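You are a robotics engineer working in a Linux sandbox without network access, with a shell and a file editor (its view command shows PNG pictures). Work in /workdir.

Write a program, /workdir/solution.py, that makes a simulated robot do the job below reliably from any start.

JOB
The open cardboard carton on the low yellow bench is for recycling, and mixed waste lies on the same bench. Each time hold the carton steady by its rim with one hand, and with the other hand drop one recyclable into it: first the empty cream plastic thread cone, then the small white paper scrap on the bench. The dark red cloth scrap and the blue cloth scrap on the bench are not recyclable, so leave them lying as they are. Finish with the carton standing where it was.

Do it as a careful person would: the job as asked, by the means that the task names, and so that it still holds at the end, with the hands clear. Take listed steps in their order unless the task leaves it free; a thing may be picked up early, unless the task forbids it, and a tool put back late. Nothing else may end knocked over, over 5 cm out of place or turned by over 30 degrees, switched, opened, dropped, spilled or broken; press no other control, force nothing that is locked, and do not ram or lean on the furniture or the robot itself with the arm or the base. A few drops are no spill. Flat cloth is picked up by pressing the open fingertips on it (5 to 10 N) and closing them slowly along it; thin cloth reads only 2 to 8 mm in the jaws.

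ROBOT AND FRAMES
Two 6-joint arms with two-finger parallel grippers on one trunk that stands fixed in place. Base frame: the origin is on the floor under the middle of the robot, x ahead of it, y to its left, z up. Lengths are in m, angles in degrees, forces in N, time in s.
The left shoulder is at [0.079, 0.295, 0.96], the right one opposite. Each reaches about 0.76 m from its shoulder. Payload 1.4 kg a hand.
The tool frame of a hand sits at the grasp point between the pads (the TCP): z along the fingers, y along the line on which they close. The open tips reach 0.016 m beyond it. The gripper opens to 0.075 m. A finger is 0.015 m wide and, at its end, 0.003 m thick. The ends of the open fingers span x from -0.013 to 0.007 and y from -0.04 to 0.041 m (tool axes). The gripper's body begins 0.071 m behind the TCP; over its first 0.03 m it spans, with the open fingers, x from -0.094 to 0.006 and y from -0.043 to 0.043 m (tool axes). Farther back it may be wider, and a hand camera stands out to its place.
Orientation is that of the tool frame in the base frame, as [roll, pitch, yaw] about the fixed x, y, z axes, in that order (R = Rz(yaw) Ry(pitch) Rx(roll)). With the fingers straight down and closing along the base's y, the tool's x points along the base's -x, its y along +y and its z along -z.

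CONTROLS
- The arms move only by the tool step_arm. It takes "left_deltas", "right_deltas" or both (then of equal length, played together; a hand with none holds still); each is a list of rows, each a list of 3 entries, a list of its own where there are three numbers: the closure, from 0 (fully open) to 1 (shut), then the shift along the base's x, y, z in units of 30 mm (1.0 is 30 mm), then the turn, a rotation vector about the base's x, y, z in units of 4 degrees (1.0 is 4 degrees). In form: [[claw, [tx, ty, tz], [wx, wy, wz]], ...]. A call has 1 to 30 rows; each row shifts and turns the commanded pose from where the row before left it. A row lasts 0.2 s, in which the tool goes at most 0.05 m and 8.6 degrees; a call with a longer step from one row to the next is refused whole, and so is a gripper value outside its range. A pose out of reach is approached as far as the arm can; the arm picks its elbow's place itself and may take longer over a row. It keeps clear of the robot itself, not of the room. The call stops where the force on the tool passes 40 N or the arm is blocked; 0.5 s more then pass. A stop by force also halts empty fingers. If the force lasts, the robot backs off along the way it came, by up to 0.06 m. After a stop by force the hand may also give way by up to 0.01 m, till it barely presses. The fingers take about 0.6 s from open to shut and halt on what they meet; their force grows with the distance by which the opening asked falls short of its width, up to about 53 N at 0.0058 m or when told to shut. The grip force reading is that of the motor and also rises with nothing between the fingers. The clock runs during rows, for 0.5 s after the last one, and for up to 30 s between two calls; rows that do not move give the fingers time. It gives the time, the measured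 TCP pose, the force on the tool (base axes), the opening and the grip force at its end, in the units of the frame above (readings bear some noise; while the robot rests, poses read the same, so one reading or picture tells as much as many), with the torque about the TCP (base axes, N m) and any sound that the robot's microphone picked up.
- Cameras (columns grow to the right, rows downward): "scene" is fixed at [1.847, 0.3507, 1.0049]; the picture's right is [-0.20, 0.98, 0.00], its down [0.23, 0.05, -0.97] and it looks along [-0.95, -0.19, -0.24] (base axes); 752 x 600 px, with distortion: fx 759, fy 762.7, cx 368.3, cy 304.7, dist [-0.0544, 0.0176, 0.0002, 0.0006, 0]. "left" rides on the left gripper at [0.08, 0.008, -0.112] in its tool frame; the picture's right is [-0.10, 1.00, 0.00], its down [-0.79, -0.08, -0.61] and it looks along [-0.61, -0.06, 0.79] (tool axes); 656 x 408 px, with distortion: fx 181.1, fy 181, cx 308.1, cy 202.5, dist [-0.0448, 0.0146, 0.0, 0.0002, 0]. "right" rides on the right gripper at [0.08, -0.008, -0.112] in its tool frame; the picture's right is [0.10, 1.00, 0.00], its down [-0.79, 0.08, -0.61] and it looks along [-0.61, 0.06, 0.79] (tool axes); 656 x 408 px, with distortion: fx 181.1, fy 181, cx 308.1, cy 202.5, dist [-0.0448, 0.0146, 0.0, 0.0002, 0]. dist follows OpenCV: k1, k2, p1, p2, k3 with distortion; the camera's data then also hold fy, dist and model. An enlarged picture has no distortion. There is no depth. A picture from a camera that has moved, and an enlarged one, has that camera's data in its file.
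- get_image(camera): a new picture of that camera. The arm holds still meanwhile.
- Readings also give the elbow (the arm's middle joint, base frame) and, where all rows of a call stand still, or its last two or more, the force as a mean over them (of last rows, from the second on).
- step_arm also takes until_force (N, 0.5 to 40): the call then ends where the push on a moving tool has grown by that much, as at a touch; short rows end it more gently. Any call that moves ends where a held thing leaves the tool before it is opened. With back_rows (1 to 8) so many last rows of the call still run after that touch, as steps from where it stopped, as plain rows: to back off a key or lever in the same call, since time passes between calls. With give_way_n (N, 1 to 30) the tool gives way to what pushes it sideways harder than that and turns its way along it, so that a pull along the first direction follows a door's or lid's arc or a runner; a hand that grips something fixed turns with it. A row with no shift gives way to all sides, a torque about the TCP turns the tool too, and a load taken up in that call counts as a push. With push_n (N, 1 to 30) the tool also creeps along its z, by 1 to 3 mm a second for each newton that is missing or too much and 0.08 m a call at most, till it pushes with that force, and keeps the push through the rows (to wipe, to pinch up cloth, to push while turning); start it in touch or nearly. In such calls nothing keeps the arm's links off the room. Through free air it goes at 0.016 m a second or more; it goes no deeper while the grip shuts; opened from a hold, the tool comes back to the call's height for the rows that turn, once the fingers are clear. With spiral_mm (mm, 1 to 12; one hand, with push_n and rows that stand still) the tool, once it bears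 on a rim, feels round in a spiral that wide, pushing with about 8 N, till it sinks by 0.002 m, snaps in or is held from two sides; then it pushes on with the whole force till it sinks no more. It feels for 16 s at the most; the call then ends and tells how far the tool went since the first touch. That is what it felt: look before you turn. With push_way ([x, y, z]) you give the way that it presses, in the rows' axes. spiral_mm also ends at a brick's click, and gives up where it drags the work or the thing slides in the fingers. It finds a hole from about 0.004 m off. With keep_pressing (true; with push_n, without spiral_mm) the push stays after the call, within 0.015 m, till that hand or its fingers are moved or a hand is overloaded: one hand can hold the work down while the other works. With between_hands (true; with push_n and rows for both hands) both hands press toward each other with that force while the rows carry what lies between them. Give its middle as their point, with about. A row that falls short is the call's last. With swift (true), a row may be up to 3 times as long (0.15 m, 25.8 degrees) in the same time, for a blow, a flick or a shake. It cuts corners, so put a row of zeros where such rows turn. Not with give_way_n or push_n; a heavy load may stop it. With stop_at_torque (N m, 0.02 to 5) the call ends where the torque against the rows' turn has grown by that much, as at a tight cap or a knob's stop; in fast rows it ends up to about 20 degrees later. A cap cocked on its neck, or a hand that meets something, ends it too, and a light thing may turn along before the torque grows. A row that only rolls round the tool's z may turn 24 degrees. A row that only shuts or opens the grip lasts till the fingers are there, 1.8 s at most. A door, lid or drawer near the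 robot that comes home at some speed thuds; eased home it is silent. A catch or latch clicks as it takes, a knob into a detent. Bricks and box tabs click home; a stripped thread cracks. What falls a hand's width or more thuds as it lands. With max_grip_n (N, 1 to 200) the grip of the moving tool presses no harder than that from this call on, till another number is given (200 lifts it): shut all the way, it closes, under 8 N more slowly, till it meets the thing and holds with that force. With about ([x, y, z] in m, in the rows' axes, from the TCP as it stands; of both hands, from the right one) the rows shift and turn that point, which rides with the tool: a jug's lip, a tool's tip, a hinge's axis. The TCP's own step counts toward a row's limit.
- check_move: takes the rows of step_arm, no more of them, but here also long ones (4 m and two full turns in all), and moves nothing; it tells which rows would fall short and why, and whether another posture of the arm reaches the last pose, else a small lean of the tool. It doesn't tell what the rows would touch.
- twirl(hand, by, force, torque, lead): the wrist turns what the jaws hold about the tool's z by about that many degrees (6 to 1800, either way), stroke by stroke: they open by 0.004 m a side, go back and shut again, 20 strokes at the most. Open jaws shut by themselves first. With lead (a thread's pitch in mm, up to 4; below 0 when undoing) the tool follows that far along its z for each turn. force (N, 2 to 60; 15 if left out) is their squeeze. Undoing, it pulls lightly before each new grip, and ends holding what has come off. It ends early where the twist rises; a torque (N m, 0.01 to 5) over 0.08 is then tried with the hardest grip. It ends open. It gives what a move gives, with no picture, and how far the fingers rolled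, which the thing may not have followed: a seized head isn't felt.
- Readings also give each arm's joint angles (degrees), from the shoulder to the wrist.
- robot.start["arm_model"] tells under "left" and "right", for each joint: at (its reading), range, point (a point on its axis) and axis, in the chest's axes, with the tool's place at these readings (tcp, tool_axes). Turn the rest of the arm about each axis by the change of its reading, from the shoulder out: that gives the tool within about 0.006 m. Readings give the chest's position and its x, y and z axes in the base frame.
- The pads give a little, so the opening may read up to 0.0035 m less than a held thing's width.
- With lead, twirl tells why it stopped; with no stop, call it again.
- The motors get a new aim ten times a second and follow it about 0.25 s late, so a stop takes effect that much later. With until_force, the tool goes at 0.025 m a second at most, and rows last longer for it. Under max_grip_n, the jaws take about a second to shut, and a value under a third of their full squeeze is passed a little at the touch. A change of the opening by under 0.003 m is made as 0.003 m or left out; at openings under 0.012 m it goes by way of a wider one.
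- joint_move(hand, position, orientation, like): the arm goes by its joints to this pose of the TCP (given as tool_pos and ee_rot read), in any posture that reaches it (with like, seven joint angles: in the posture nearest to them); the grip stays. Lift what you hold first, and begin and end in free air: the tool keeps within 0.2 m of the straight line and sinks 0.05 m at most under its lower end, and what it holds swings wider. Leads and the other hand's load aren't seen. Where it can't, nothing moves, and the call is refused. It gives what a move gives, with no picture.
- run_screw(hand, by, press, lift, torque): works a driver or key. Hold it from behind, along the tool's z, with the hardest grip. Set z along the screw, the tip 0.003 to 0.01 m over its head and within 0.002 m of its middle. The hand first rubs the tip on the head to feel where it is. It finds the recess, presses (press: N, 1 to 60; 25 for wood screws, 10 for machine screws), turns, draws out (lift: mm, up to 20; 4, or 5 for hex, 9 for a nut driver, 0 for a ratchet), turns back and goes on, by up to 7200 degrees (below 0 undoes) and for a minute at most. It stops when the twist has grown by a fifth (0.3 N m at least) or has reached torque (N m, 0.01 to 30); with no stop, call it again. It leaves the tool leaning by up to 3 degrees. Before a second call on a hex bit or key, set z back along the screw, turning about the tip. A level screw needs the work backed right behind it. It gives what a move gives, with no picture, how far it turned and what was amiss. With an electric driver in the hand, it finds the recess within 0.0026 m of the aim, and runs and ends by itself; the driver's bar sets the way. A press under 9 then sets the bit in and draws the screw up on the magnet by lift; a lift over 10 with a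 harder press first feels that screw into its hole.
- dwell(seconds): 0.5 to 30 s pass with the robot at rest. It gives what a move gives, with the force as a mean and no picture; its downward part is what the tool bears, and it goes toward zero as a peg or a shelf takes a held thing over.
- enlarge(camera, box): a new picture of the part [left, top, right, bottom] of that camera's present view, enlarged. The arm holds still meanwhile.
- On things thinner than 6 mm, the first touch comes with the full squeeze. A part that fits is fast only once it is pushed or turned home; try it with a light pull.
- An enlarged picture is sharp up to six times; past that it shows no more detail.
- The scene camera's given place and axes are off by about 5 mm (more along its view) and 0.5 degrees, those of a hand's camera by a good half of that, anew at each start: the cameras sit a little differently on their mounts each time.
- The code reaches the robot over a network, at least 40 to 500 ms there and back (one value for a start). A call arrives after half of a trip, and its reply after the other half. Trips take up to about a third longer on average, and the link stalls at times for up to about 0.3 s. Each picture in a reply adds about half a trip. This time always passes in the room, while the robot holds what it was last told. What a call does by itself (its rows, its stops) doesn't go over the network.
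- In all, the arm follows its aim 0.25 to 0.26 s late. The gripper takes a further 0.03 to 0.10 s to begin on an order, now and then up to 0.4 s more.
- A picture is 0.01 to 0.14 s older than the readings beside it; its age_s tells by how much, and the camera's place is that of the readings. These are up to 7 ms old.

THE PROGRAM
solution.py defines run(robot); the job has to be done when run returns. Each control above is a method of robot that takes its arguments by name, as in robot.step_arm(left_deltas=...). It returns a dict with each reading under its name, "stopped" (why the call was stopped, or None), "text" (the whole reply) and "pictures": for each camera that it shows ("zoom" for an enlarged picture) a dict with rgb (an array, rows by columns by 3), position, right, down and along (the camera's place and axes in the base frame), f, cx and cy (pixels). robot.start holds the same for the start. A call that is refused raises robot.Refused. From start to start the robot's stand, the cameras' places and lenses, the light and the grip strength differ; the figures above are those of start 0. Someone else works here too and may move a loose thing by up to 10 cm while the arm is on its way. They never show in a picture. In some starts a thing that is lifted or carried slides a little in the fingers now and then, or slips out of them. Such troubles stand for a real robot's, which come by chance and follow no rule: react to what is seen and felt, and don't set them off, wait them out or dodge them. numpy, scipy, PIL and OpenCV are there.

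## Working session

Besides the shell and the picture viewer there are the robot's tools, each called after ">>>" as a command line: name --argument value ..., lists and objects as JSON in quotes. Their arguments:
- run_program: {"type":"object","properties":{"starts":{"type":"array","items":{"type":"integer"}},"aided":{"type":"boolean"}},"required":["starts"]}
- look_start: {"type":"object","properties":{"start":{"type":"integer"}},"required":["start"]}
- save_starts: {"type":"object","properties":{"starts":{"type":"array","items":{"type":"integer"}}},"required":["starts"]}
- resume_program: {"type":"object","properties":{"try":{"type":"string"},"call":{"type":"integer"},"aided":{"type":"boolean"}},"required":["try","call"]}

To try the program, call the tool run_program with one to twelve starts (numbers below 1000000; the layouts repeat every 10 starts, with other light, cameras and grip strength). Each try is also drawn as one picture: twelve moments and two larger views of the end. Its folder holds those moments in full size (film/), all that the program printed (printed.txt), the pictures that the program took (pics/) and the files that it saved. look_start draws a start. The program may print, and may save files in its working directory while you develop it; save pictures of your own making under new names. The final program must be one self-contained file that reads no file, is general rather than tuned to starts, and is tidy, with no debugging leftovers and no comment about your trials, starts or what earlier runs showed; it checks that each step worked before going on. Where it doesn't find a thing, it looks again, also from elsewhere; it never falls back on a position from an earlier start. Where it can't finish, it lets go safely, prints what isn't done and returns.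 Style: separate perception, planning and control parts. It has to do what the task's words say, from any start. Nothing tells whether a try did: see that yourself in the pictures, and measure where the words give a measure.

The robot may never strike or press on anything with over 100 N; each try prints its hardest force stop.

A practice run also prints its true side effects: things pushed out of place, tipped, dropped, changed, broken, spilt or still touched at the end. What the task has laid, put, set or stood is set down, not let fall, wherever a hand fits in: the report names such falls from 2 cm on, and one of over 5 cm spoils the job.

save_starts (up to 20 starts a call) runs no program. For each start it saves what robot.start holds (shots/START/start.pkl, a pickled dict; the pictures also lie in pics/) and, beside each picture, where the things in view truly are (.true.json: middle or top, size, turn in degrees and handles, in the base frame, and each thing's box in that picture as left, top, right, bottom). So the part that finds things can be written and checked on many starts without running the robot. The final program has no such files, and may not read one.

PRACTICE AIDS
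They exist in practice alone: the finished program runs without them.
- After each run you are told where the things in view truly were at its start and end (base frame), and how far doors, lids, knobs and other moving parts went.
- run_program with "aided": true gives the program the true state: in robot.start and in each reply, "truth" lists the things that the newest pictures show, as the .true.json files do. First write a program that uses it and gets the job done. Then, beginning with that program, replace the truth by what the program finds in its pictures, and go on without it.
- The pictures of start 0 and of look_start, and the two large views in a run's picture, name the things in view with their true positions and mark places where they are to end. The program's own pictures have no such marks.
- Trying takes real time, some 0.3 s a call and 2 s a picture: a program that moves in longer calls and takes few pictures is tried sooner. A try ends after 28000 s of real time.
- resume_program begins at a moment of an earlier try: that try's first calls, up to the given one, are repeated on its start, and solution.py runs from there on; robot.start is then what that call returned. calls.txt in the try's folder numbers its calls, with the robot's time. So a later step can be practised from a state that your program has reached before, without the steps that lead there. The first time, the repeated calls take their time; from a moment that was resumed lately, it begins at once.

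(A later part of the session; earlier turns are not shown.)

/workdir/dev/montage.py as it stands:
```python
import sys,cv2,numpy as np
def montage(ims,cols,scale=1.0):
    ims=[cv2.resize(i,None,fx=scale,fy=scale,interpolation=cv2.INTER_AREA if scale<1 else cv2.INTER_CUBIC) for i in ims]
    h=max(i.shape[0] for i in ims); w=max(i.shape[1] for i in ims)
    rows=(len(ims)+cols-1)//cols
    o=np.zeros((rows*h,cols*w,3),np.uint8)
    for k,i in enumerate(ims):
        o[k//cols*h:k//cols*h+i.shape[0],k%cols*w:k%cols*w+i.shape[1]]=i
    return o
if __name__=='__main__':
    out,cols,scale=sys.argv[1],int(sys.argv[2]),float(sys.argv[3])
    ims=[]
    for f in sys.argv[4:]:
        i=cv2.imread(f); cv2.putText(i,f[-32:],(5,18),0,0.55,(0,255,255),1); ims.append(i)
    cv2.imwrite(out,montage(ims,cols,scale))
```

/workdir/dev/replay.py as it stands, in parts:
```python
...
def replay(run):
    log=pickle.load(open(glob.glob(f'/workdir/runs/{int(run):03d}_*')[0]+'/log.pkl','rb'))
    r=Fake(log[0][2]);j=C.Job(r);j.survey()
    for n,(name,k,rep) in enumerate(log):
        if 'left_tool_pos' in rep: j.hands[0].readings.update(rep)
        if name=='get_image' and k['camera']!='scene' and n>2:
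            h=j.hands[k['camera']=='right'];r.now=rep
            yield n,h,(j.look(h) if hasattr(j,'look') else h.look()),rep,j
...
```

>>> run_program --starts '[1,5,6,8,9,10,11,12,13,14]' --aided true

```text
start 1: the program ran to its end; ended at 130 s after 80 calls; force stops 0; side effects: none; picture: runs/008_start1/film.png
truly, at the start (base frame, m): open thread carton middle [0.522, 0.028, 0.501], turned -84.0 degrees; empty thread cone middle [0.48, -0.13, 0.457], turned -90.0 degrees; paper scrap middle [0.47, 0.22, 0.404], turned -90.0 degrees; cloth scrap middle [0.59, 0.25, 0.403], turned -90.0 degrees; cloth scrap middle [0.629, 0.18, 0.403], turned -90.0 degrees; coverstitch machine power switch middle [0.45, 0.39, 0.639], turned to 0.0 degrees (shut 0.0, open 90.0); coverstitch machine looper cover middle [0.29, 0.478, 0.772], turned to 0.0 degrees (shut 0.0, open 85.0); coverstitch machine stitch dial middle [0.42, 0.5, 0.88], turned to 70.0 degrees (shut 0.0, open 140.0); coverstitch machine third tension knob middle [0.36, 0.509, 0.999], turned to 90.0 degrees (shut 0.0, open 180.0); coverstitch machine second tension knob middle [0.31, 0.509, 1.002], turned to 90.0 degrees (shut 0.0, open 180.0); coverstitch machine first tension knob middle [0.26, 0.509, 1.005], turned to 90.0 degrees (shut 0.0, open 180.0); coverstitch machine hand wheel middle [0.497, 0.57, 0.93], turned to -0.0 degrees (shut 0.0, open 360.0)
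truly, at the end (base frame, m): open thread carton middle [0.522, 0.029, 0.501], turned -84.0 degrees; empty thread cone middle [0.627, 0.072, 0.461], turned -128.0 degrees; paper scrap middle [0.584, 0.116, 0.408], turned -84.0 degrees; cloth scrap middle [0.59, 0.25, 0.403], turned -90.0 degrees; cloth scrap middle [0.629, 0.18, 0.403], turned -90.0 degrees; coverstitch machine power switch middle [0.45, 0.39, 0.639], turned to 0.0 degrees (shut 0.0, open 90.0); coverstitch machine looper cover middle [0.29, 0.478, 0.772], turned to 0.0 degrees (shut 0.0, open 85.0); coverstitch machine stitch dial middle [0.42, 0.5, 0.88], turned to 70.0 degrees (shut 0.0, open 140.0); coverstitch machine hand wheel middle [0.497, 0.57, 0.93], turned to -0.0 degrees (shut 0.0, open 360.0); coverstitch machine third tension knob middle [0.36, 0.509, 0.999], turned to 90.0 degrees (shut 0.0, open 180.0); bundle bench middle [0.545, 0.035, 0.29], turned -90.0 degrees; coverstitch machine second tension knob middle [0.31, 0.509, 1.002], turned to 90.0 degrees (shut 0.0, open 180.0); coverstitch machine first tension knob middle [0.26, 0.509, 1.005], turned to 90.0 degrees (shut 0.0, open 180.0)
truly, parts that move: coverstitch machine power switch turns from 0 (shut) to 90 (open) degrees: 0 at the start, 0 to 0 on the way, 0 at the end; coverstitch machine looper cover turns from 0 (shut) to 85 (open) degrees: 0 at the start, 0 to 0 on the way, 0 at the end; coverstitch machine stitch dial turns from 0 (shut) to 140 (open) degrees: 70 at the start, 70 to 70 on the way, 70 at the end; coverstitch machine third tension knob turns from 0 (shut) to 180 (open) degrees: 90 at the start, 90 to 90 on the way, 90 at the end; coverstitch machine second tension knob turns from 0 (shut) to 180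 (open) degrees: 90 at the start, 90 to 90 on the way, 90 at the end; coverstitch machine first tension knob turns from 0 (shut) to 180 (open) degrees: 90 at the start, 90 to 90 on the way, 90 at the end; coverstitch machine hand wheel turns from 0 (shut) to 360 (open) degrees: -0 at the start, -0 to -0 on the way, -0 at the end

start 5: the program ran to its end; ended at 141 s after 80 calls; force stops 0; side effects: none; picture: runs/008_start5/film.png
truly, at the start (base frame, m): open thread carton middle [0.472, 0.028, 0.501], turned -84.0 degrees; empty thread cone middle [0.43, -0.13, 0.457], turned -90.0 degrees; paper scrap middle [0.42, 0.22, 0.404], turned -90.0 degrees; cloth scrap middle [0.54, 0.25, 0.403], turned -90.0 degrees; cloth scrap middle [0.579, 0.18, 0.403], turned -90.0 degrees; coverstitch machine power switch middle [0.4, 0.39, 0.639], turned to 0.0 degrees (shut 0.0, open 90.0); coverstitch machine stitch dial middle [0.37, 0.5, 0.88], turned to 70.0 degrees (shut 0.0, open 140.0); coverstitch machine looper cover middle [0.24, 0.478, 0.772], turned to 0.0 degrees (shut 0.0, open 85.0); coverstitch machine third tension knob middle [0.31, 0.509, 0.999], turned to 90.0 degrees (shut 0.0, open 180.0); coverstitch machine second tension knob middle [0.26, 0.509, 1.002], turned to 90.0 degrees (shut 0.0, open 180.0); coverstitch machine first tension knob middle [0.21, 0.509, 1.005], turned to 90.0 degrees (shut 0.0, open 180.0)
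truly, at the end (base frame, m): open thread carton middle [0.471, 0.028, 0.501], turned -84.0 degrees; empty thread cone middle [0.563, 0.07, 0.461], turned -76.0 degrees; paper scrap middle [0.549, 0.076, 0.523], turned -115.0 degrees; cloth scrap middle [0.54, 0.25, 0.403], turned -90.0 degrees; cloth scrap middle [0.579, 0.18, 0.403], turned -90.0 degrees; coverstitch machine power switch middle [0.4, 0.39, 0.639], turned to 0.0 degrees (shut 0.0, open 90.0); coverstitch machine looper cover middle [0.24, 0.478, 0.772], turned to 0.0 degrees (shut 0.0, open 85.0); coverstitch machine stitch dial middle [0.37, 0.5, 0.88], turned to 70.0 degrees (shut 0.0, open 140.0); coverstitch machine third tension knob middle [0.31, 0.509, 0.999], turned to 90.0 degrees (shut 0.0, open 180.0); bundle bench middle [0.495, 0.035, 0.29], turned -90.0 degrees; coverstitch machine second tension knob middle [0.26, 0.509, 1.002], turned to 90.0 degrees (shut 0.0, open 180.0); coverstitch machine first tension knob middle [0.21, 0.509, 1.005], turned to 90.0 degrees (shut 0.0, open 180.0)
truly, parts that move: coverstitch machine power switch turns from 0 (shut) to 90 (open) degrees: 0 at the start, 0 to 0 on the way, 0 at the end; coverstitch machine stitch dial turns from 0 (shut) to 140 (open) degrees: 70 at the start, 70 to 70 on the way, 70 at the end; coverstitch machine looper cover turns from 0 (shut) to 85 (open) degrees: 0 at the start, 0 to 0 on the way, 0 at the end; coverstitch machine third tension knob turns from 0 (shut) to 180 (open) degrees: 90 at the start, 90 to 90 on the way, 90 at the end; coverstitch machine second tension knob turns from 0 (shut) to 180 (open) degrees: 90 at the start, 90 to 90 on the way, 90 at the end; coverstitch machine first tension knob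 turns from 0 (shut) to 180 (open) degrees: 90 at the start, 90 to 90 on the way, 90 at the end

start 6: the program ran to its end; ended at 135 s after 76 calls; force stops 0; side effects: none; picture: runs/008_start6/film.png
truly, at the start (base frame, m): open thread carton middle [0.422, 0.028, 0.501], turned -84.0 degrees; empty thread cone middle [0.38, -0.13, 0.457], turned -90.0 degrees; paper scrap middle [0.37, 0.22, 0.404], turned -90.0 degrees; cloth scrap middle [0.49, 0.25, 0.403], turned -90.0 degrees; cloth scrap middle [0.529, 0.18, 0.403], turned -90.0 degrees; coverstitch machine power switch middle [0.35, 0.39, 0.639], turned to 0.0 degrees (shut 0.0, open 90.0); coverstitch machine stitch dial middle [0.32, 0.5, 0.88], turned to 70.0 degrees (shut 0.0, open 140.0); coverstitch machine hand wheel middle [0.397, 0.57, 0.93], turned to -0.0 degrees (shut 0.0, open 360.0); coverstitch machine looper cover middle [0.19, 0.478, 0.772], turned to 0.0 degrees (shut 0.0, open 85.0); coverstitch machine third tension knob middle [0.26, 0.509, 0.999], turned to 90.0 degrees (shut 0.0, open 180.0); coverstitch machine second tension knob middle [0.21, 0.509, 1.002], turned to 90.0 degrees (shut 0.0, open 180.0); coverstitch machine first tension knob middle [0.16, 0.509, 1.005], turned to 90.0 degrees (shut 0.0, open 180.0)
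truly, at the end (base frame, m): open thread carton middle [0.422, 0.031, 0.501], turned -84.0 degrees; paper scrap middle [0.501, 0.078, 0.408], turned -124.0 degrees; cloth scrap middle [0.49, 0.25, 0.403], turned -90.0 degrees; cloth scrap middle [0.529, 0.18, 0.403], turned -90.0 degrees; coverstitch machine power switch middle [0.35, 0.39, 0.639], turned to 0.0 degrees (shut 0.0, open 90.0); coverstitch machine looper cover middle [0.19, 0.478, 0.772], turned to 0.0 degrees (shut 0.0, open 85.0); coverstitch machine stitch dial middle [0.32, 0.5, 0.88], turned to 70.0 degrees (shut 0.0, open 140.0); coverstitch machine hand wheel middle [0.397, 0.57, 0.93], turned to -0.0 degrees (shut 0.0, open 360.0); coverstitch machine third tension knob middle [0.26, 0.509, 0.999], turned to 90.0 degrees (shut 0.0, open 180.0); coverstitch machine second tension knob middle [0.21, 0.509, 1.002], turned to 90.0 degrees (shut 0.0, open 180.0); bundle bench middle [0.445, 0.035, 0.29], turned -90.0 degrees; coverstitch machine first tension knob middle [0.16, 0.509, 1.005], turned to 90.0 degrees (shut 0.0, open 180.0)
truly, parts that move: coverstitch machine power switch turns from 0 (shut) to 90 (open) degrees: 0 at the start, 0 to 0 on the way, 0 at the end; coverstitch machine stitch dial turns from 0 (shut) to 140 (open) degrees: 70 at the start, 70 to 70 on the way, 70 at the end; coverstitch machine hand wheel turns from 0 (shut) to 360 (open) degrees: -0 at the start, -0 to -0 on the way, -0 at the end; coverstitch machine looper cover turns from 0 (shut) to 85 (open) degrees: 0 at the start, 0 to 0 on the way, 0 at the end; coverstitch machine third tension knob turns from 0 (shut) to 180 (open) degrees: 90 at the start, 90 to 90 on the way, 90 at the end; coverstitch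 machine second tension knob turns from 0 (shut) to 180 (open) degrees: 90 at the start, 90 to 90 on the way, 90 at the end; coverstitch machine first tension knob turns from 0 (shut) to 180 (open) degrees: 90 at the start, 90 to 90 on the way, 90 at the end

start 8: the program ran to its end; ended at 140 s after 77 calls; force stops 0; side effects: none; picture: runs/008_start8/film.png
truly, at the start (base frame, m): open thread carton middle [0.472, 0.028, 0.501], turned -84.0 degrees; empty thread cone middle [0.43, -0.13, 0.457], turned -90.0 degrees; paper scrap middle [0.42, 0.22, 0.404], turned -90.0 degrees; cloth scrap middle [0.54, 0.25, 0.403], turned -90.0 degrees; cloth scrap middle [0.579, 0.18, 0.403], turned -90.0 degrees; coverstitch machine power switch middle [0.4, 0.39, 0.639], turned to 0.0 degrees (shut 0.0, open 90.0); coverstitch machine looper cover middle [0.24, 0.478, 0.772], turned to 0.0 degrees (shut 0.0, open 85.0); coverstitch machine stitch dial middle [0.37, 0.5, 0.88], turned to 70.0 degrees (shut 0.0, open 140.0); coverstitch machine third tension knob middle [0.31, 0.509, 0.999], turned to 90.0 degrees (shut 0.0, open 180.0); coverstitch machine second tension knob middle [0.26, 0.509, 1.002], turned to 90.0 degrees (shut 0.0, open 180.0); coverstitch machine first tension knob middle [0.21, 0.509, 1.005], turned to 90.0 degrees (shut 0.0, open 180.0); coverstitch machine needle bar middle [0.12, 0.55, 0.886], slid to 0.0 (shut 0.0, open 0.024); coverstitch machine presser foot middle [0.12, 0.565, 0.863], slid to 0.012 (shut 0.0, open 0.012)
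truly, at the end (base frame, m): open thread carton middle [0.472, 0.028, 0.501], turned -84.0 degrees; empty thread cone middle [0.557, 0.066, 0.461], turned -76.0 degrees; paper scrap middle [0.56, 0.11, 0.408], turned -90.0 degrees; cloth scrap middle [0.54, 0.25, 0.403], turned -90.0 degrees; cloth scrap middle [0.579, 0.18, 0.403], turned -90.0 degrees; coverstitch machine power switch middle [0.4, 0.39, 0.639], turned to 0.0 degrees (shut 0.0, open 90.0); coverstitch machine looper cover middle [0.24, 0.478, 0.772], turned to 0.0 degrees (shut 0.0, open 85.0); coverstitch machine stitch dial middle [0.37, 0.5, 0.88], turned to 70.0 degrees (shut 0.0, open 140.0); coverstitch machine third tension knob middle [0.31, 0.509, 0.999], turned to 90.0 degrees (shut 0.0, open 180.0); bundle bench middle [0.495, 0.035, 0.29], turned -90.0 degrees; coverstitch machine second tension knob middle [0.26, 0.509, 1.002], turned to 90.0 degrees (shut 0.0, open 180.0); coverstitch machine first tension knob middle [0.21, 0.509, 1.005], turned to 90.0 degrees (shut 0.0, open 180.0)
truly, parts that move: coverstitch machine power switch turns from 0 (shut) to 90 (open) degrees: 0 at the start, 0 to 0 on the way, 0 at the end; coverstitch machine looper cover turns from 0 (shut) to 85 (open) degrees: 0 at the start, 0 to 0 on the way, 0 at the end; coverstitch machine stitch dial turns from 0 (shut) to 140 (open) degrees: 70 at the start, 70 to 70 on the way, 70 at the end; coverstitch machine third tension knob turns from 0 (shut) to 180 (open) degrees: 90 at the start, 90 to 90 on the way, 90 at the end; coverstitch machine second tension knob turns from 0 (shut) to 180 (open) degrees: 90 at the start, 90 to 90 on the way, 90 at the end; coverstitch machine first tension knob turns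 from 0 (shut) to 180 (open) degrees: 90 at the start, 90 to 90 on the way, 90 at the end; coverstitch machine needle bar slides from 0 (shut) to 24 (open) mm: 0 at the start, 0 to 0 on the way, 0 at the end; coverstitch machine presser foot slides from 0 (shut) to 12 (open) mm: 12 at the start, 12 to 12 on the way, 12 at the end

start 9: the program ran to its end; ended at 123 s after 82 calls; force stops 0; side effects: none; picture: runs/008_start9/film.png
truly, at the start (base frame, m): open thread carton middle [0.522, 0.028, 0.501], turned -84.0 degrees; empty thread cone middle [0.48, -0.13, 0.457], turned -90.0 degrees; paper scrap middle [0.47, 0.22, 0.404], turned -90.0 degrees; cloth scrap middle [0.59, 0.25, 0.403], turned -90.0 degrees; cloth scrap middle [0.629, 0.18, 0.403], turned -90.0 degrees; coverstitch machine looper cover middle [0.29, 0.478, 0.772], turned to 0.0 degrees (shut 0.0, open 85.0); coverstitch machine stitch dial middle [0.42, 0.5, 0.88], turned to 70.0 degrees (shut 0.0, open 140.0); coverstitch machine third tension knob middle [0.36, 0.509, 0.999], turned to 90.0 degrees (shut 0.0, open 180.0); coverstitch machine second tension knob middle [0.31, 0.509, 1.002], turned to 90.0 degrees (shut 0.0, open 180.0); coverstitch machine first tension knob middle [0.26, 0.509, 1.005], turned to 90.0 degrees (shut 0.0, open 180.0); coverstitch machine power switch middle [0.45, 0.39, 0.639], turned to 0.0 degrees (shut 0.0, open 90.0); coverstitch machine needle bar middle [0.17, 0.55, 0.886], slid to 0.0 (shut 0.0, open 0.024); coverstitch machine presser foot middle [0.17, 0.565, 0.863], slid to 0.012 (shut 0.0, open 0.012); coverstitch machine hand wheel middle [0.497, 0.57, 0.93], turned to -0.0 degrees (shut 0.0, open 360.0)
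truly, at the end (base frame, m): open thread carton middle [0.521, 0.032, 0.501], turned -85.0 degrees; empty thread cone middle [0.629, 0.073, 0.461], turned -80.0 degrees; paper scrap middle [0.58, 0.079, 0.408], turned -102.0 degrees; cloth scrap middle [0.59, 0.25, 0.403], turned -90.0 degrees; cloth scrap middle [0.629, 0.18, 0.403], turned -90.0 degrees; coverstitch machine power switch middle [0.45, 0.39, 0.639], turned to 0.0 degrees (shut 0.0, open 90.0); coverstitch machine looper cover middle [0.29, 0.478, 0.772], turned to 0.0 degrees (shut 0.0, open 85.0); coverstitch machine stitch dial middle [0.42, 0.5, 0.88], turned to 70.0 degrees (shut 0.0, open 140.0); coverstitch machine hand wheel middle [0.497, 0.57, 0.93], turned to -0.0 degrees (shut 0.0, open 360.0); coverstitch machine third tension knob middle [0.36, 0.509, 0.999], turned to 90.0 degrees (shut 0.0, open 180.0); coverstitch machine second tension knob middle [0.31, 0.509, 1.002], turned to 90.0 degrees (shut 0.0, open 180.0); bundle bench middle [0.545, 0.035, 0.29], turned -90.0 degrees; coverstitch machine first tension knob middle [0.26, 0.509, 1.005], turned to 90.0 degrees (shut 0.0, open 180.0); coverstitch machine needle bar middle [0.17, 0.55, 0.886], slid to 0.0 (shut 0.0, open 0.024)
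truly, parts that move: coverstitch machine looper cover turns from 0 (shut) to 85 (open) degrees: 0 at the start, 0 to 0 on the way, 0 at the end; coverstitch machine stitch dial turns from 0 (shut) to 140 (open) degrees: 70 at the start, 70 to 70 on the way, 70 at the end; coverstitch machine third tension knob turns from 0 (shut) to 180 (open) degrees: 90 at the start, 90 to 90 on the way, 90 at the end; coverstitch machine second tension knob turns from 0 (shut) to 180 (open) degrees: 90 at the start, 90 to 90 on the way, 90 at the end; coverstitch machine first tension knob turns from 0 (shut) to 180 (open) degrees: 90 at the start, 90 to 90 on the way, 90 at the end; coverstitch machine power switch turns from 0 (shut) to 90 (open) degrees: 0 at the start, 0 to 0 on the way, 0 at the end; coverstitch machine needle bar slides from 0 (shut) to 24 (open) mm: 0 at the start, 0 to 0 on the way, 0 at the end; coverstitch machine presser foot slides from 0 (shut) to 12 (open) mm: 12 at the start, 12 to 12 on the way, 12 at the end

start 10: the program ran to its end; ended at 147 s after 83 calls; force stops 0; side effects: none; picture: runs/008_start10/film.png
truly, at the start (base frame, m): open thread carton middle [0.422, 0.028, 0.501], turned -84.0 degrees; empty thread cone middle [0.38, -0.13, 0.457], turned -90.0 degrees; paper scrap middle [0.37, 0.22, 0.404], turned -90.0 degrees; cloth scrap middle [0.49, 0.25, 0.403], turned -90.0 degrees; cloth scrap middle [0.529, 0.18, 0.403], turned -90.0 degrees; coverstitch machine power switch middle [0.35, 0.39, 0.639], turned to 0.0 degrees (shut 0.0, open 90.0); coverstitch machine stitch dial middle [0.32, 0.5, 0.88], turned to 70.0 degrees (shut 0.0, open 140.0); coverstitch machine hand wheel middle [0.397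, 0.57, 0.93], turned to -0.0 degrees (shut 0.0, open 360.0); coverstitch machine looper cover middle [0.19, 0.478, 0.772], turned to 0.0 degrees (shut 0.0, open 85.0); coverstitch machine third tension knob middle [0.26, 0.509, 0.999], turned to 90.0 degrees (shut 0.0, open 180.0); coverstitch machine second tension knob middle [0.21, 0.509, 1.002], turned to 90.0 degrees (shut 0.0, open 180.0); coverstitch machine first tension knob middle [0.16, 0.509, 1.005], turned to 90.0 degrees (shut 0.0, open 180.0)
truly, at the end (base frame, m): open thread carton middle [0.422, 0.044, 0.501], turned -83.0 degrees; empty thread cone middle [0.483, 0.07, 0.461], turned -69.0 degrees; paper scrap middle [0.479, 0.122, 0.408], turned 52.0 degrees; cloth scrap middle [0.49, 0.25, 0.403], turned -90.0 degrees; cloth scrap middle [0.529, 0.18, 0.403], turned -90.0 degrees; coverstitch machine power switch middle [0.35, 0.39, 0.639], turned to 0.0 degrees (shut 0.0, open 90.0); coverstitch machine looper cover middle [0.19, 0.478, 0.772], turned to 0.0 degrees (shut 0.0, open 85.0); coverstitch machine stitch dial middle [0.32, 0.5, 0.88], turned to 70.0 degrees (shut 0.0, open 140.0); coverstitch machine third tension knob middle [0.26, 0.509, 0.999], turned to 90.0 degrees (shut 0.0, open 180.0); coverstitch machine hand wheel middle [0.397, 0.57, 0.93], turned to -0.0 degrees (shut 0.0, open 360.0); coverstitch machine second tension knob middle [0.21, 0.509, 1.002], turned to 90.0 degrees (shut 0.0, open 180.0); bundle bench middle [0.445, 0.035, 0.29], turned -90.0 degrees; coverstitch machine first tension knob middle [0.16, 0.509, 1.005], turned to 90.0 degrees (shut 0.0, open 180.0); coverstitch machine needle bar middle [0.07, 0.55, 0.886], slid to 0.0 (shut 0.0, open 0.024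); coverstitch machine presser foot middle [0.07, 0.565, 0.863], slid to 0.012 (shut 0.0, open 0.012)
truly, parts that move: coverstitch machine power switch turns from 0 (shut) to 90 (open) degrees: 0 at the start, 0 to 0 on the way, 0 at the end; coverstitch machine stitch dial turns from 0 (shut) to 140 (open) degrees: 70 at the start, 70 to 70 on the way, 70 at the end; coverstitch machine hand wheel turns from 0 (shut) to 360 (open) degrees: -0 at the start, -0 to -0 on the way, -0 at the end; coverstitch machine looper cover turns from 0 (shut) to 85 (open) degrees: 0 at the start, 0 to 0 on the way, 0 at the end; coverstitch machine third tension knob turns from 0 (shut) to 180 (open) degrees: 90 at the start, 90 to 90 on the way, 90 at the end; coverstitch machine second tension knob turns from 0 (shut) to 180 (open) degrees: 90 at the start, 90 to 90 on the way, 90 at the end; coverstitch machine first tension knob turns from 0 (shut) to 180 (open) degrees: 90 at the start, 90 to 90 on the way, 90 at the end; coverstitch machine needle bar slides from 0 (shut) to 24 (open) mm: 0 at the start, 0 to 0 on the way, 0 at the end

start 11: the program ran to its end; ended at 132 s after 76 calls; force stops 0; side effects: none; picture: runs/008_start11/film.png
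truly, at the start (base frame, m): open thread carton middle [0.522, 0.028, 0.501], turned -84.0 degrees; empty thread cone middle [0.48, -0.13, 0.457], turned -90.0 degrees; paper scrap middle [0.47, 0.22, 0.404], turned -90.0 degrees; cloth scrap middle [0.59, 0.25, 0.403], turned -90.0 degrees; cloth scrap middle [0.629, 0.18, 0.403], turned -90.0 degrees; coverstitch machine stitch dial middle [0.42, 0.5, 0.88], turned to 70.0 degrees (shut 0.0, open 140.0); coverstitch machine looper cover middle [0.29, 0.478, 0.772], turned to 0.0 degrees (shut 0.0, open 85.0); coverstitch machine power switch middle [0.45, 0.39, 0.639], turned to 0.0 degrees (shut 0.0, open 90.0); coverstitch machine hand wheel middle [0.497, 0.57, 0.93], turned to -0.0 degrees (shut 0.0, open 360.0)
truly, at the end (base frame, m): open thread carton middle [0.521, 0.029, 0.501], turned -84.0 degrees; empty thread cone middle [0.629, 0.064, 0.461], turned -99.0 degrees; paper scrap middle [0.568, 0.09, 0.408], turned -91.0 degrees; cloth scrap middle [0.59, 0.25, 0.403], turned -90.0 degrees; cloth scrap middle [0.629, 0.18, 0.403], turned -90.0 degrees; coverstitch machine power switch middle [0.45, 0.39, 0.639], turned to 0.0 degrees (shut 0.0, open 90.0); coverstitch machine looper cover middle [0.29, 0.478, 0.772], turned to 0.0 degrees (shut 0.0, open 85.0); bundle bench middle [0.545, 0.035, 0.29], turned -90.0 degrees
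truly, parts that move: coverstitch machine stitch dial turns from 0 (shut) to 140 (open) degrees: 70 at the start, 70 to 70 on the way, 70 at the end; coverstitch machine looper cover turns from 0 (shut) to 85 (open) degrees: 0 at the start, 0 to 0 on the way, 0 at the end; coverstitch machine power switch turns from 0 (shut) to 90 (open) degrees: 0 at the start, 0 to 0 on the way, 0 at the end; coverstitch machine hand wheel turns from 0 (shut) to 360 (open) degrees: -0 at the start, -0 to -0 on the way, -0 at the end; coverstitch machine third tension knob turns from 0 (shut) to 180 (open) degrees: 90 at the start, 90 to 90 on the way, 90 at the end; coverstitch machine second tension knob turns from 0 (shut) to 180 (open) degrees: 90 at the start, 90 to 90 on the way, 90 at the end

start 12: the program ran to its end; ended at 125 s after 78 calls; force stops 0; side effects: none; picture: runs/008_start12/film.png
truly, at the start (base frame, m): open thread carton middle [0.472, 0.028, 0.501], turned -84.0 degrees; empty thread cone middle [0.43, -0.13, 0.457], turned -90.0 degrees; paper scrap middle [0.42, 0.22, 0.404], turned -90.0 degrees; cloth scrap middle [0.54, 0.25, 0.403], turned -90.0 degrees; cloth scrap middle [0.579, 0.18, 0.403], turned -90.0 degrees; coverstitch machine power switch middle [0.4, 0.39, 0.639], turned to 0.0 degrees (shut 0.0, open 90.0); coverstitch machine stitch dial middle [0.37, 0.5, 0.88], turned to 70.0 degrees (shut 0.0, open 140.0); coverstitch machine looper cover middle [0.24, 0.478, 0.772], turned to 0.0 degrees (shut 0.0, open 85.0); coverstitch machine hand wheel middle [0.447, 0.57, 0.93], turned to -0.0 degrees (shut 0.0, open 360.0); coverstitch machine third tension knob middle [0.31, 0.509, 0.999], turned to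 90.0 degrees (shut 0.0, open 180.0); coverstitch machine second tension knob middle [0.26, 0.509, 1.002], turned to 90.0 degrees (shut 0.0, open 180.0); coverstitch machine first tension knob middle [0.21, 0.509, 1.005], turned to 90.0 degrees (shut 0.0, open 180.0); coverstitch machine needle bar middle [0.12, 0.55, 0.886], slid to 0.0 (shut 0.0, open 0.024); coverstitch machine presser foot middle [0.12, 0.565, 0.863], slid to 0.012 (shut 0.0, open 0.012)
truly, at the end (base frame, m): open thread carton middle [0.472, 0.028, 0.501], turned -84.0 degrees; empty thread cone middle [0.55, 0.067, 0.461], turned -79.0 degrees; cloth scrap middle [0.54, 0.25, 0.403], turned -90.0 degrees; cloth scrap middle [0.579, 0.18, 0.403], turned -90.0 degrees; coverstitch machine power switch middle [0.4, 0.39, 0.639], turned to 0.0 degrees (shut 0.0, open 90.0); coverstitch machine looper cover middle [0.24, 0.478, 0.772], turned to 0.0 degrees (shut 0.0, open 85.0); coverstitch machine stitch dial middle [0.37, 0.5, 0.88], turned to 70.0 degrees (shut 0.0, open 140.0); coverstitch machine third tension knob middle [0.31, 0.509, 0.999], turned to 90.0 degrees (shut 0.0, open 180.0); coverstitch machine hand wheel middle [0.447, 0.57, 0.93], turned to -0.0 degrees (shut 0.0, open 360.0); coverstitch machine second tension knob middle [0.26, 0.509, 1.002], turned to 90.0 degrees (shut 0.0, open 180.0); bundle bench middle [0.495, 0.035, 0.29], turned -90.0 degrees; coverstitch machine first tension knob middle [0.21, 0.509, 1.005], turned to 90.0 degrees (shut 0.0, open 180.0)
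truly, parts that move: coverstitch machine power switch turns from 0 (shut) to 90 (open) degrees: 0 at the start, 0 to 0 on the way, 0 at the end; coverstitch machine stitch dial turns from 0 (shut) to 140 (open) degrees: 70 at the start, 70 to 70 on the way, 70 at the end; coverstitch machine looper cover turns from 0 (shut) to 85 (open) degrees: 0 at the start, 0 to 0 on the way, 0 at the end; coverstitch machine hand wheel turns from 0 (shut) to 360 (open) degrees: -0 at the start, -0 to -0 on the way, -0 at the end; coverstitch machine third tension knob turns from 0 (shut) to 180 (open) degrees: 90 at the start, 90 to 90 on the way, 90 at the end; coverstitch machine second tension knob turns from 0 (shut) to 180 (open) degrees: 90 at the start, 90 to 90 on the way, 90 at the end; coverstitch machine first tension knob turns from 0 (shut) to 180 (open) degrees: 90 at the start, 90 to 90 on the way, 90 at the end; coverstitch machine needle bar slides from 0 (shut) to 24 (open) mm: 0 at the start, 0 to 0 on the way, 0 at the end
Trying again: the left arm was stopped: stopped in row 19 (left hand): the held thing left the tool; the commanded pose is now the measured one.

start 13: the program ran to its end; ended at 119 s after 76 calls; force stops 0; side effects: none; picture: runs/008_start13/film.png
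truly, at the start (base frame, m): open thread carton middle [0.422, 0.028, 0.501], turned -84.0 degrees; empty thread cone middle [0.38, -0.13, 0.457], turned -90.0 degrees; paper scrap middle [0.37, 0.22, 0.404], turned -90.0 degrees; cloth scrap middle [0.49, 0.25, 0.403], turned -90.0 degrees; cloth scrap middle [0.529, 0.18, 0.403], turned -90.0 degrees; coverstitch machine stitch dial middle [0.32, 0.5, 0.88], turned to 70.0 degrees (shut 0.0, open 140.0); coverstitch machine power switch middle [0.35, 0.39, 0.639], turned to 0.0 degrees (shut 0.0, open 90.0); coverstitch machine looper cover middle [0.19, 0.478, 0.772], turned to 0.0 degrees (shut 0.0, open 85.0); coverstitch machine hand wheel middle [0.397, 0.57, 0.93], turned to -0.0 degrees (shut 0.0, open 360.0)
truly, at the end (base frame, m): open thread carton middle [0.42, 0.03, 0.501], turned -85.0 degrees; empty thread cone middle [0.501, 0.062, 0.461], turned -96.0 degrees; paper scrap middle [0.528, 0.102, 0.408], turned -175.0 degrees; cloth scrap middle [0.49, 0.25, 0.403], turned -90.0 degrees; cloth scrap middle [0.529, 0.18, 0.403], turned -90.0 degrees; coverstitch machine power switch middle [0.35, 0.39, 0.639], turned to 0.0 degrees (shut 0.0, open 90.0); bundle bench middle [0.445, 0.035, 0.29], turned -90.0 degrees
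truly, parts that move: coverstitch machine stitch dial turns from 0 (shut) to 140 (open) degrees: 70 at the start, 70 to 70 on the way, 70 at the end; coverstitch machine power switch turns from 0 (shut) to 90 (open) degrees: 0 at the start, 0 to 0 on the way, 0 at the end; coverstitch machine looper cover turns from 0 (shut) to 85 (open) degrees: 0 at the start, 0 to 0 on the way, 0 at the end; coverstitch machine hand wheel turns from 0 (shut) to 360 (open) degrees: -0 at the start, -0 to -0 on the way, -0 at the end; coverstitch machine third tension knob turns from 0 (shut) to 180 (open) degrees: 90 at the start, 90 to 90 on the way, 90 at the end; coverstitch machine second tension knob turns from 0 (shut) to 180 (open) degrees: 90 at the start, 90 to 90 on the way, 90 at the end

start 14: the program ran to its end; ended at 125 s after 78 calls; force stops 0; side effects: none; picture: runs/008_start14/film.png
truly, at the start (base frame, m): open thread carton middle [0.522, 0.028, 0.501], turned -84.0 degrees; empty thread cone middle [0.48, -0.13, 0.457], turned -90.0 degrees; paper scrap middle [0.47, 0.22, 0.404], turned -90.0 degrees; cloth scrap middle [0.59, 0.25, 0.403], turned -90.0 degrees; cloth scrap middle [0.629, 0.18, 0.403], turned -90.0 degrees; coverstitch machine stitch dial middle [0.42, 0.5, 0.88], turned to 70.0 degrees (shut 0.0, open 140.0); coverstitch machine third tension knob middle [0.36, 0.509, 0.999], turned to 90.0 degrees (shut 0.0, open 180.0); coverstitch machine looper cover middle [0.29, 0.478, 0.772], turned to 0.0 degrees (shut 0.0, open 85.0); coverstitch machine second tension knob middle [0.31, 0.509, 1.002], turned to 90.0 degrees (shut 0.0, open 180.0); coverstitch machine first tension knob middle [0.26, 0.509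, 1.005], turned to 90.0 degrees (shut 0.0, open 180.0); coverstitch machine power switch middle [0.45, 0.39, 0.639], turned to 0.0 degrees (shut 0.0, open 90.0); coverstitch machine needle bar middle [0.17, 0.55, 0.886], slid to 0.0 (shut 0.0, open 0.024); coverstitch machine hand wheel middle [0.497, 0.57, 0.93], turned to -0.0 degrees (shut 0.0, open 360.0); coverstitch machine presser foot middle [0.17, 0.565, 0.863], slid to 0.012 (shut 0.0, open 0.012)
truly, at the end (base frame, m): open thread carton middle [0.522, 0.029, 0.501], turned -84.0 degrees; empty thread cone middle [0.602, 0.056, 0.461], turned -75.0 degrees; paper scrap middle [0.604, 0.114, 0.408], turned 100.0 degrees; cloth scrap middle [0.59, 0.25, 0.403], turned -90.0 degrees; cloth scrap middle [0.629, 0.18, 0.403], turned -90.0 degrees; coverstitch machine power switch middle [0.45, 0.39, 0.639], turned to 0.0 degrees (shut 0.0, open 90.0); coverstitch machine looper cover middle [0.29, 0.478, 0.772], turned to 0.0 degrees (shut 0.0, open 85.0); coverstitch machine stitch dial middle [0.42, 0.5, 0.88], turned to 70.0 degrees (shut 0.0, open 140.0); coverstitch machine hand wheel middle [0.497, 0.57, 0.93], turned to -0.0 degrees (shut 0.0, open 360.0); coverstitch machine third tension knob middle [0.36, 0.509, 0.999], turned to 90.0 degrees (shut 0.0, open 180.0); coverstitch machine second tension knob middle [0.31, 0.509, 1.002], turned to 90.0 degrees (shut 0.0, open 180.0); bundle bench middle [0.545, 0.035, 0.29], turned -90.0 degrees; coverstitch machine first tension knob middle [0.26, 0.509, 1.005], turned to 90.0 degrees (shut 0.0, open 180.0)
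truly, parts that move: coverstitch machine stitch dial turns from 0 (shut) to 140 (open) degrees: 70 at the start, 70 to 70 on the way, 70 at the end; coverstitch machine third tension knob turns from 0 (shut) to 180 (open) degrees: 90 at the start, 90 to 90 on the way, 90 at the end; coverstitch machine looper cover turns from 0 (shut) to 85 (open) degrees: 0 at the start, 0 to 0 on the way, 0 at the end; coverstitch machine second tension knob turns from 0 (shut) to 180 (open) degrees: 90 at the start, 90 to 90 on the way, 90 at the end; coverstitch machine first tension knob turns from 0 (shut) to 180 (open) degrees: 90 at the start, 90 to 90 on the way, 90 at the end; coverstitch machine power switch turns from 0 (shut) to 90 (open) degrees: 0 at the start, 0 to 0 on the way, 0 at the end; coverstitch machine needle bar slides from 0 (shut) to 24 (open) mm: 0 at the start, 0 to 0 on the way, 0 at the end; coverstitch machine hand wheel turns from 0 (shut) to 360 (open) degrees: -0 at the start, -0 to -0 on the way, -0 at the end
```

```bash
cd /workdir; cat > dev/tr.sh <<'EOF'
#!/bin/bash
# tr.sh run_start from to
awk -v a="$2" -v b="$3" '{ if (match($0,/#[0-9]+ /)) n=substr($0,RSTART+1,RLENGTH-2)+0; if (n>=a && n<=b) print }' /workdir/runs/$1/trace.txt | sed "s/, /,/g; s/  */ /g; s/ ([0-9.]*s)//; s/\[ /[/g; s/'//g; s/d\[0 0 0\] //" | cut -c1-210
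EOF
chmod +x dev/tr.sh; dev/tr.sh 008_start10 8 16; echo ...; dev/tr.sh 008_start10 43 56 | grep -v truth; echo; dev/tr.sh 008_start12 62 77 | grep -v "^choose look\|^route"; grep -B2 "inside" runs/008_start6/trace.txt runs/008_start5/trace.txt -h | grep -v ^look | cut -c1-150
```

```text
 #8 truth [(cart,[0.422,0.028,0.501],-84.0,0),(cone,[0.38,-0.13,0.457],-90.0,0),(pap,[0.37,0.22,0.404],-90.0,0)]
look #8 left [0.4417,0.0635,0.3988] [5.8 3.3 5.9 -1.2] q0.65 at [-86 69 254] h-1 t25 l1.1
 #9 t15.7 l n1 c0.27 d[-3 -4 -3] p[0.3464,0.1196,0.6486] F[0.5,0.3,2.5] w0.055 g0.0 
 #10 t17.6 l n5 c0.27 d[0 0 -50] p[0.3458,0.1203,0.6] F[-0.6,0.7,3.0] w0.055 g0.1 
 #11 truth [(cart,[0.422,0.028,0.501],-84.0,0),(cone,[0.38,-0.13,0.457],-90.0,0),(pap,[0.37,0.22,0.404],-90.0,0)]
look #11 left [0.436,0.0633,0.4061] [5.8 4.9 5.4 -1.4] q0.69 at [-84 66 194] h-0 t26 l1.9
 #12 t19.3 l n1 c0.27 d[-6 0 7] p[0.3349,0.1233,0.5993] F[1.0,0.2,-5.1] w0.055 g0.0 
 #13 t20.7 l n2 c0.27 d[4 -3 4] p[0.3407,0.1196,0.6039] F[1.2,-1.4,-3.6] w0.055 g0.1 
 #14 t25.7 l n2 c0.97 {max_grip_n: 6.0} p[0.3402,0.118,0.6038] F[-0.2,-0.2,0.2] w0.0029 g6.3 
 #15 t27.1 dwell [(0.0029,6.3),(0.075,0.0)] 
choose take the thread cone: [-86 -187 87] h22 t38 l5.0 open 0.06 gap [0.01]
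 #16 t28.6 r n2 c0.20 p[0.3913,-0.1223,0.7438] F[-4.1,-3.2,0.9] w0.0601 g0.1 
route [[-99,-194,166]] gap 0.036
...
carton_change [-0.4 16.2 -0. 1. ] q0.97
choose hold the rim: [-90 -74 198] h-0 t25 l0.0 open 0.055 gap [0.015]
route [[-90,-74,248]] gap 0.040
 #44 t81.0 r n1 c0.27 d[1 15 0] p[0.3674,0.0058,0.6418] F[-3.0,-4.4,3.5] w0.0546 g0.0 
carton_change [-0.1 -0.1 -0. 0. ] q0.97
look #46 right [0.445,0.0764,0.3974] [6.8 2.3 -2. -0.4] q0.92 at [-85 -61 244] h1 t24 l1.3
 #47 t83.8 r n1 c0.27 d[-3 -15 6] p[0.3581,-0.0126,0.6365] F[-0.1,0.8,-1.9] w0.0546 g0.0 
 #48 t85.6 r n5 c0.27 d[0 0 -50] p[0.3619,-0.0073,0.5986] F[-2.1,-3.3,4.7] w0.0546 g0.0 
 #49 t86.7 r n1 c0.27 d[2 0 -3] p[0.3637,-0.0073,0.5963] F[-1.2,-1.4,2.9] w0.0546 g0.1 
look #50 right [0.4455,0.0749,0.3972] [6.8 2.3 -2.1 -0.2] q0.93 at [-91 -72 199] h1 t25 l0.1
 #51 t88.5 r n1 c0.27 d[-1 -1 3] p[0.3639,-0.0073,0.5966] F[2.1,2.8,-2.1] w0.0546 g0.1 
 #52 t89.5 r n1 c0.27 d[1 -2 -1] p[0.3667,-0.0087,0.5961] F[0.1,1.9,0.3] w0.0546 g0.0 
 #53 t90.5 r n1 c0.27 d[-1 -1 -1] p[0.3647,-0.0097,0.5954] F[0.2,0.1,0.8] w0.0546 g0.0 
 #54 t94.0 r n2 c0.97 {max_grip_n: 6.0} p[0.3651,-0.0117,0.5947] F[0.0,0.4,1.6] w0.0221 g8.0 
 #55 t95.3 dwell [(0.0745,0.1),(0.0221,7.5)] 
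choose take the paper scrap: [-56 146 16] h4 t15 l0.0 open 0.05 gap [0.017]
 #56 t98.4 l n2 c0.33 p[0.3518,0.2309,0.7417] F[2.3,-1.0,-2.9] w0.0496 g0.0 
route [[-69,147,339],[-62,173,339],[-72,145,74]] gap 0.016

 #62 t97.8 l n2 c0.97 {max_grip_n: 5.0} p[0.4206,0.2191,0.4165] F[1.1,0.0,4.7] w0.0309 g5.9 
 #63 t98.9 dwell [(0.0309,6.2),(0.0225,5.6)] 
 #64 t100.4 l n4 c0.97 d[6 -2 30] p[0.4118,0.2222,0.4345] F[2.7,-0.7,-4.1] w0.0309 g5.6 
choose let go over the carton: [60 0 180] h-31 t23 l0.0 open 0.0309 gap [0.022]
 #65 t105.4 l n20 c0.97 d[128 -148 210] p[0.5533,0.0904,0.6531] F[-1.7,1.0,2.3] w0.0222 g0.2 stopped in row 19 (left hand): the held thing left the tool; the commanded pose is now the measured one {heard: thud,
 #66 t107.0 dwell [(0.0021,0.0),(0.0225,5.7)] 
 #67 t109.8 l n10 c0.97 d[-151 136 89] p[0.4008,0.2259,0.7366] F[5.7,-1.6,-3.4] w0.0021 g0.1 
 #68 t111.3 l n2 c0.00 p[0.4005,0.2259,0.7365] F[3.4,-1.0,-2.5] w0.075 g0.1 
 #69 truth [(cart,[0.472,0.027,0.501],-84.0,0),(cone,[0.55,0.066,0.462],-79.0,0),(pap,[0.581,0.103,0.408],93.0,180)]
look #69 left [0.4892,0.0661,0.4009] [5.9 -2.3 0.5 -1.6] q0.90 at [-72 168 336] h-6 t-1 l-0.2
find_thing #69 paper scrap bench None
 #70 t113.2 r n2 c0.27 p[0.4117,-0.014,0.5985] F[0.4,1.5,1.2] w0.0546 g0.0 
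 #71 t115.0 r n6 c0.27 d[1 -3 61] p[0.4115,-0.0157,0.6551] F[0.8,0.5,-2.6] w0.0546 g0.0 
 #72 t117.0 r n6 c0.27 d[29 -91 81] p[0.4421,-0.1054,0.7442] F[-6.7,-2.5,2.8] w0.0546 g0.1 
 #73 t118.2 r n2 c0.00 p[0.4425,-0.1055,0.7444] F[-1.9,-1.6,0.9] w0.0744 g0.0 
 #74 truth [(cart,[0.472,0.028,0.501],-84.0,0),(cone,[0.55,0.067,0.461],-79.0,0),(pap,[0.581,0.103,0.408],93.0,179)]
look #74 right [0.4931,0.0674,0.3985] [5.9 -2. 1. -4.9] q0.93 at [-68 -167 346] h-6 t1 l-2.4
find_thing #74 paper scrap bench None
 #75 t121.6 r n8 c0.00 d[45 151 -61] p[0.4876,0.0452,0.6841] F[-10.8,-10.1,4.1] w0.0744 g0.2 
 #76 truth [(cart,[0.472,0.028,0.501],-84.0,0),(cone,[0.55,0.067,0.461],-79.0,0),(pap,[0.581,0.103,0.408],93.0,179)]
look #76 right [0.4925,0.0719,0.4005] [5.9 -1.2 1.2 -5. ] q0.95 at [-8 -26 284] h-6 t15 l1.0
find_thing #76 paper scrap inside [90.5 35. 0. ] z[0. 0. 1.]
 #77 t124.6 r n8 c0.00 d[-45 -151 62] p[0.4389,-0.1057,0.7346] F[-2.1,-1.4,0.0] w0.0744 g0.1 
  #35 truth [('cart', [0.422, 0.029, 0.501], -84.0, 0), ('cone', [0.422, 0.022, 0.427], -71.0, 96), ('pap', [0.37, 0.22, 0.404], -90.0, 0)]
find_thing #35 thread cone inside [ 37.9 -34.   28. ] z[-0.99 -0.1  -0.1 ] (0.5s)
--
  #74 truth [('cart', [0.422, 0.031, 0.501], -84.0, 0), ('cone', [0.422, 0.024, 0.427], -71.0, 96), ('pap', [0.501, 0.078, 0.408], -124.0, 0)]
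find_thing #74 paper scrap inside [58.6  5.4  0. ] z[0. 0. 1.] (0.0s)
--
  #37 truth [('cart', [0.471, 0.026, 0.501], -84.0, 0), ('cone', [0.563, 0.07, 0.461], -76.0, 0), ('pap', [0.42, 0.22, 0.404], -90.0, 0)]
find_thing #37 thread cone inside [72.  -1.2  0. ] z[0. 0. 1.] (0.0s)
--
  #75 truth [('cart', [0.471, 0.028, 0.501], -84.0, 0), ('cone', [0.563, 0.07, 0.461], -76.0, 0), ('pap', [0.549, 0.076, 0.523], -115.0, 0)]
find_thing #75 paper scrap inside None (0.0s)
--
  #78 truth [('cart', [0.471, 0.028, 0.501], -84.0, 0), ('cone', [0.563, 0.07, 0.461], -76.0, 0), ('pap', [0.549, 0.076, 0.523], -115.0, 0)]
find_thing #78 paper scrap inside [107.7  -7.8   0. ] z[0. 0. 1.] (0.0s)
```

```bash
cd /workdir; sed -i "s|glob.glob(f'/workdir/runs/{int(run):03d}_\*')\[0\]|(lambda r,s='*': glob.glob(f'/workdir/runs/{int(r):03d}_start{s}')[0])(*str(run).split('.'))|" dev/replay.py; dev/tr.sh 008_start10 0 7 | grep -v truth; python3 dev/replay.py 8.10:8,11; grep -h "^look" runs/00[578]*/trace.txt | grep -o "q[01]\.[0-9]*" | sort | uniq -c | tr '\n' ' ' | sed 's/  */ /g'
```

```text
search_carton [0.461 0.076 0.401 5.728 0.089 -0.308 0.001] q0.98
search_carton [0.445 0.068 0.402 6.857 1.861 5.993 0.536] q0.86
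look #1 left [0.4448,0.0679,0.4023] [6.9 1.9 6. 0.5] q0.86 at [13 215 432] h-7 t-6 l2.1
search_carton [0.444 0.056 0.401 5.999 1.234 -3.449 -0.434] q0.90
look #2 right [0.4444,0.0557,0.401] [6. 1.2 -3.4 -0.4] q0.90 at [-98 -186 488] h-6 t3 l1.2
find_bench [-0.005 -0.03 0. ] [0.995 -0.105]
choose look at the bench: [-70 -170 340] h-6 t-0 l0.0 open 0.075 gap [0.11]
route [[-70,-170,340]] gap 0.110
 #3 t7.2 r n7 c0.00 d[26 19 -148] p[0.3906,-0.123,0.7435] F[-5.0,-2.2,1.8] w0.075 g0.0 
look #4 right [0.4439,0.0605,0.4014] [5.7 1.4 -3.3 -0.9] q0.90 at [-71 -177 342] h-6 t0 l0.2
find_thing #4 thread cone bench [-84. -186.6 0. ] z[0. 0. 1.]
choose hold the rim: [-90 66 198] h-0 t25 l0.0 open 0.055 gap [0.021]
 #5 t9.7 l n2 c0.27 p[0.4318,0.2823,0.8347] F[-0.5,1.0,0.1] w0.055 g0.0 
route [[-90,66,248]] gap 0.044
 #6 t13.0 l n11 c0.27 d[-83 -158 -185] p[0.3491,0.1237,0.6532] F[1.0,-1.4,1.9] w0.055 g0.0 
carton_change [0. -0.1 -0. 0. ] q0.98
 1 q0.65 2 q0.69 1 q0.71 2 q0.79 1 q0.80 3 q0.82 1 q0.83 2 q0.85 2 q0.86 11 q0.87 6 q0.88 4 q0.89 11 q0.90 11 q0.91 15 q0.92 17 q0.93 15 q0.94 31 q0.95 28 q0.96 13 q0.97 8 q0.98 14 q1.00 
```

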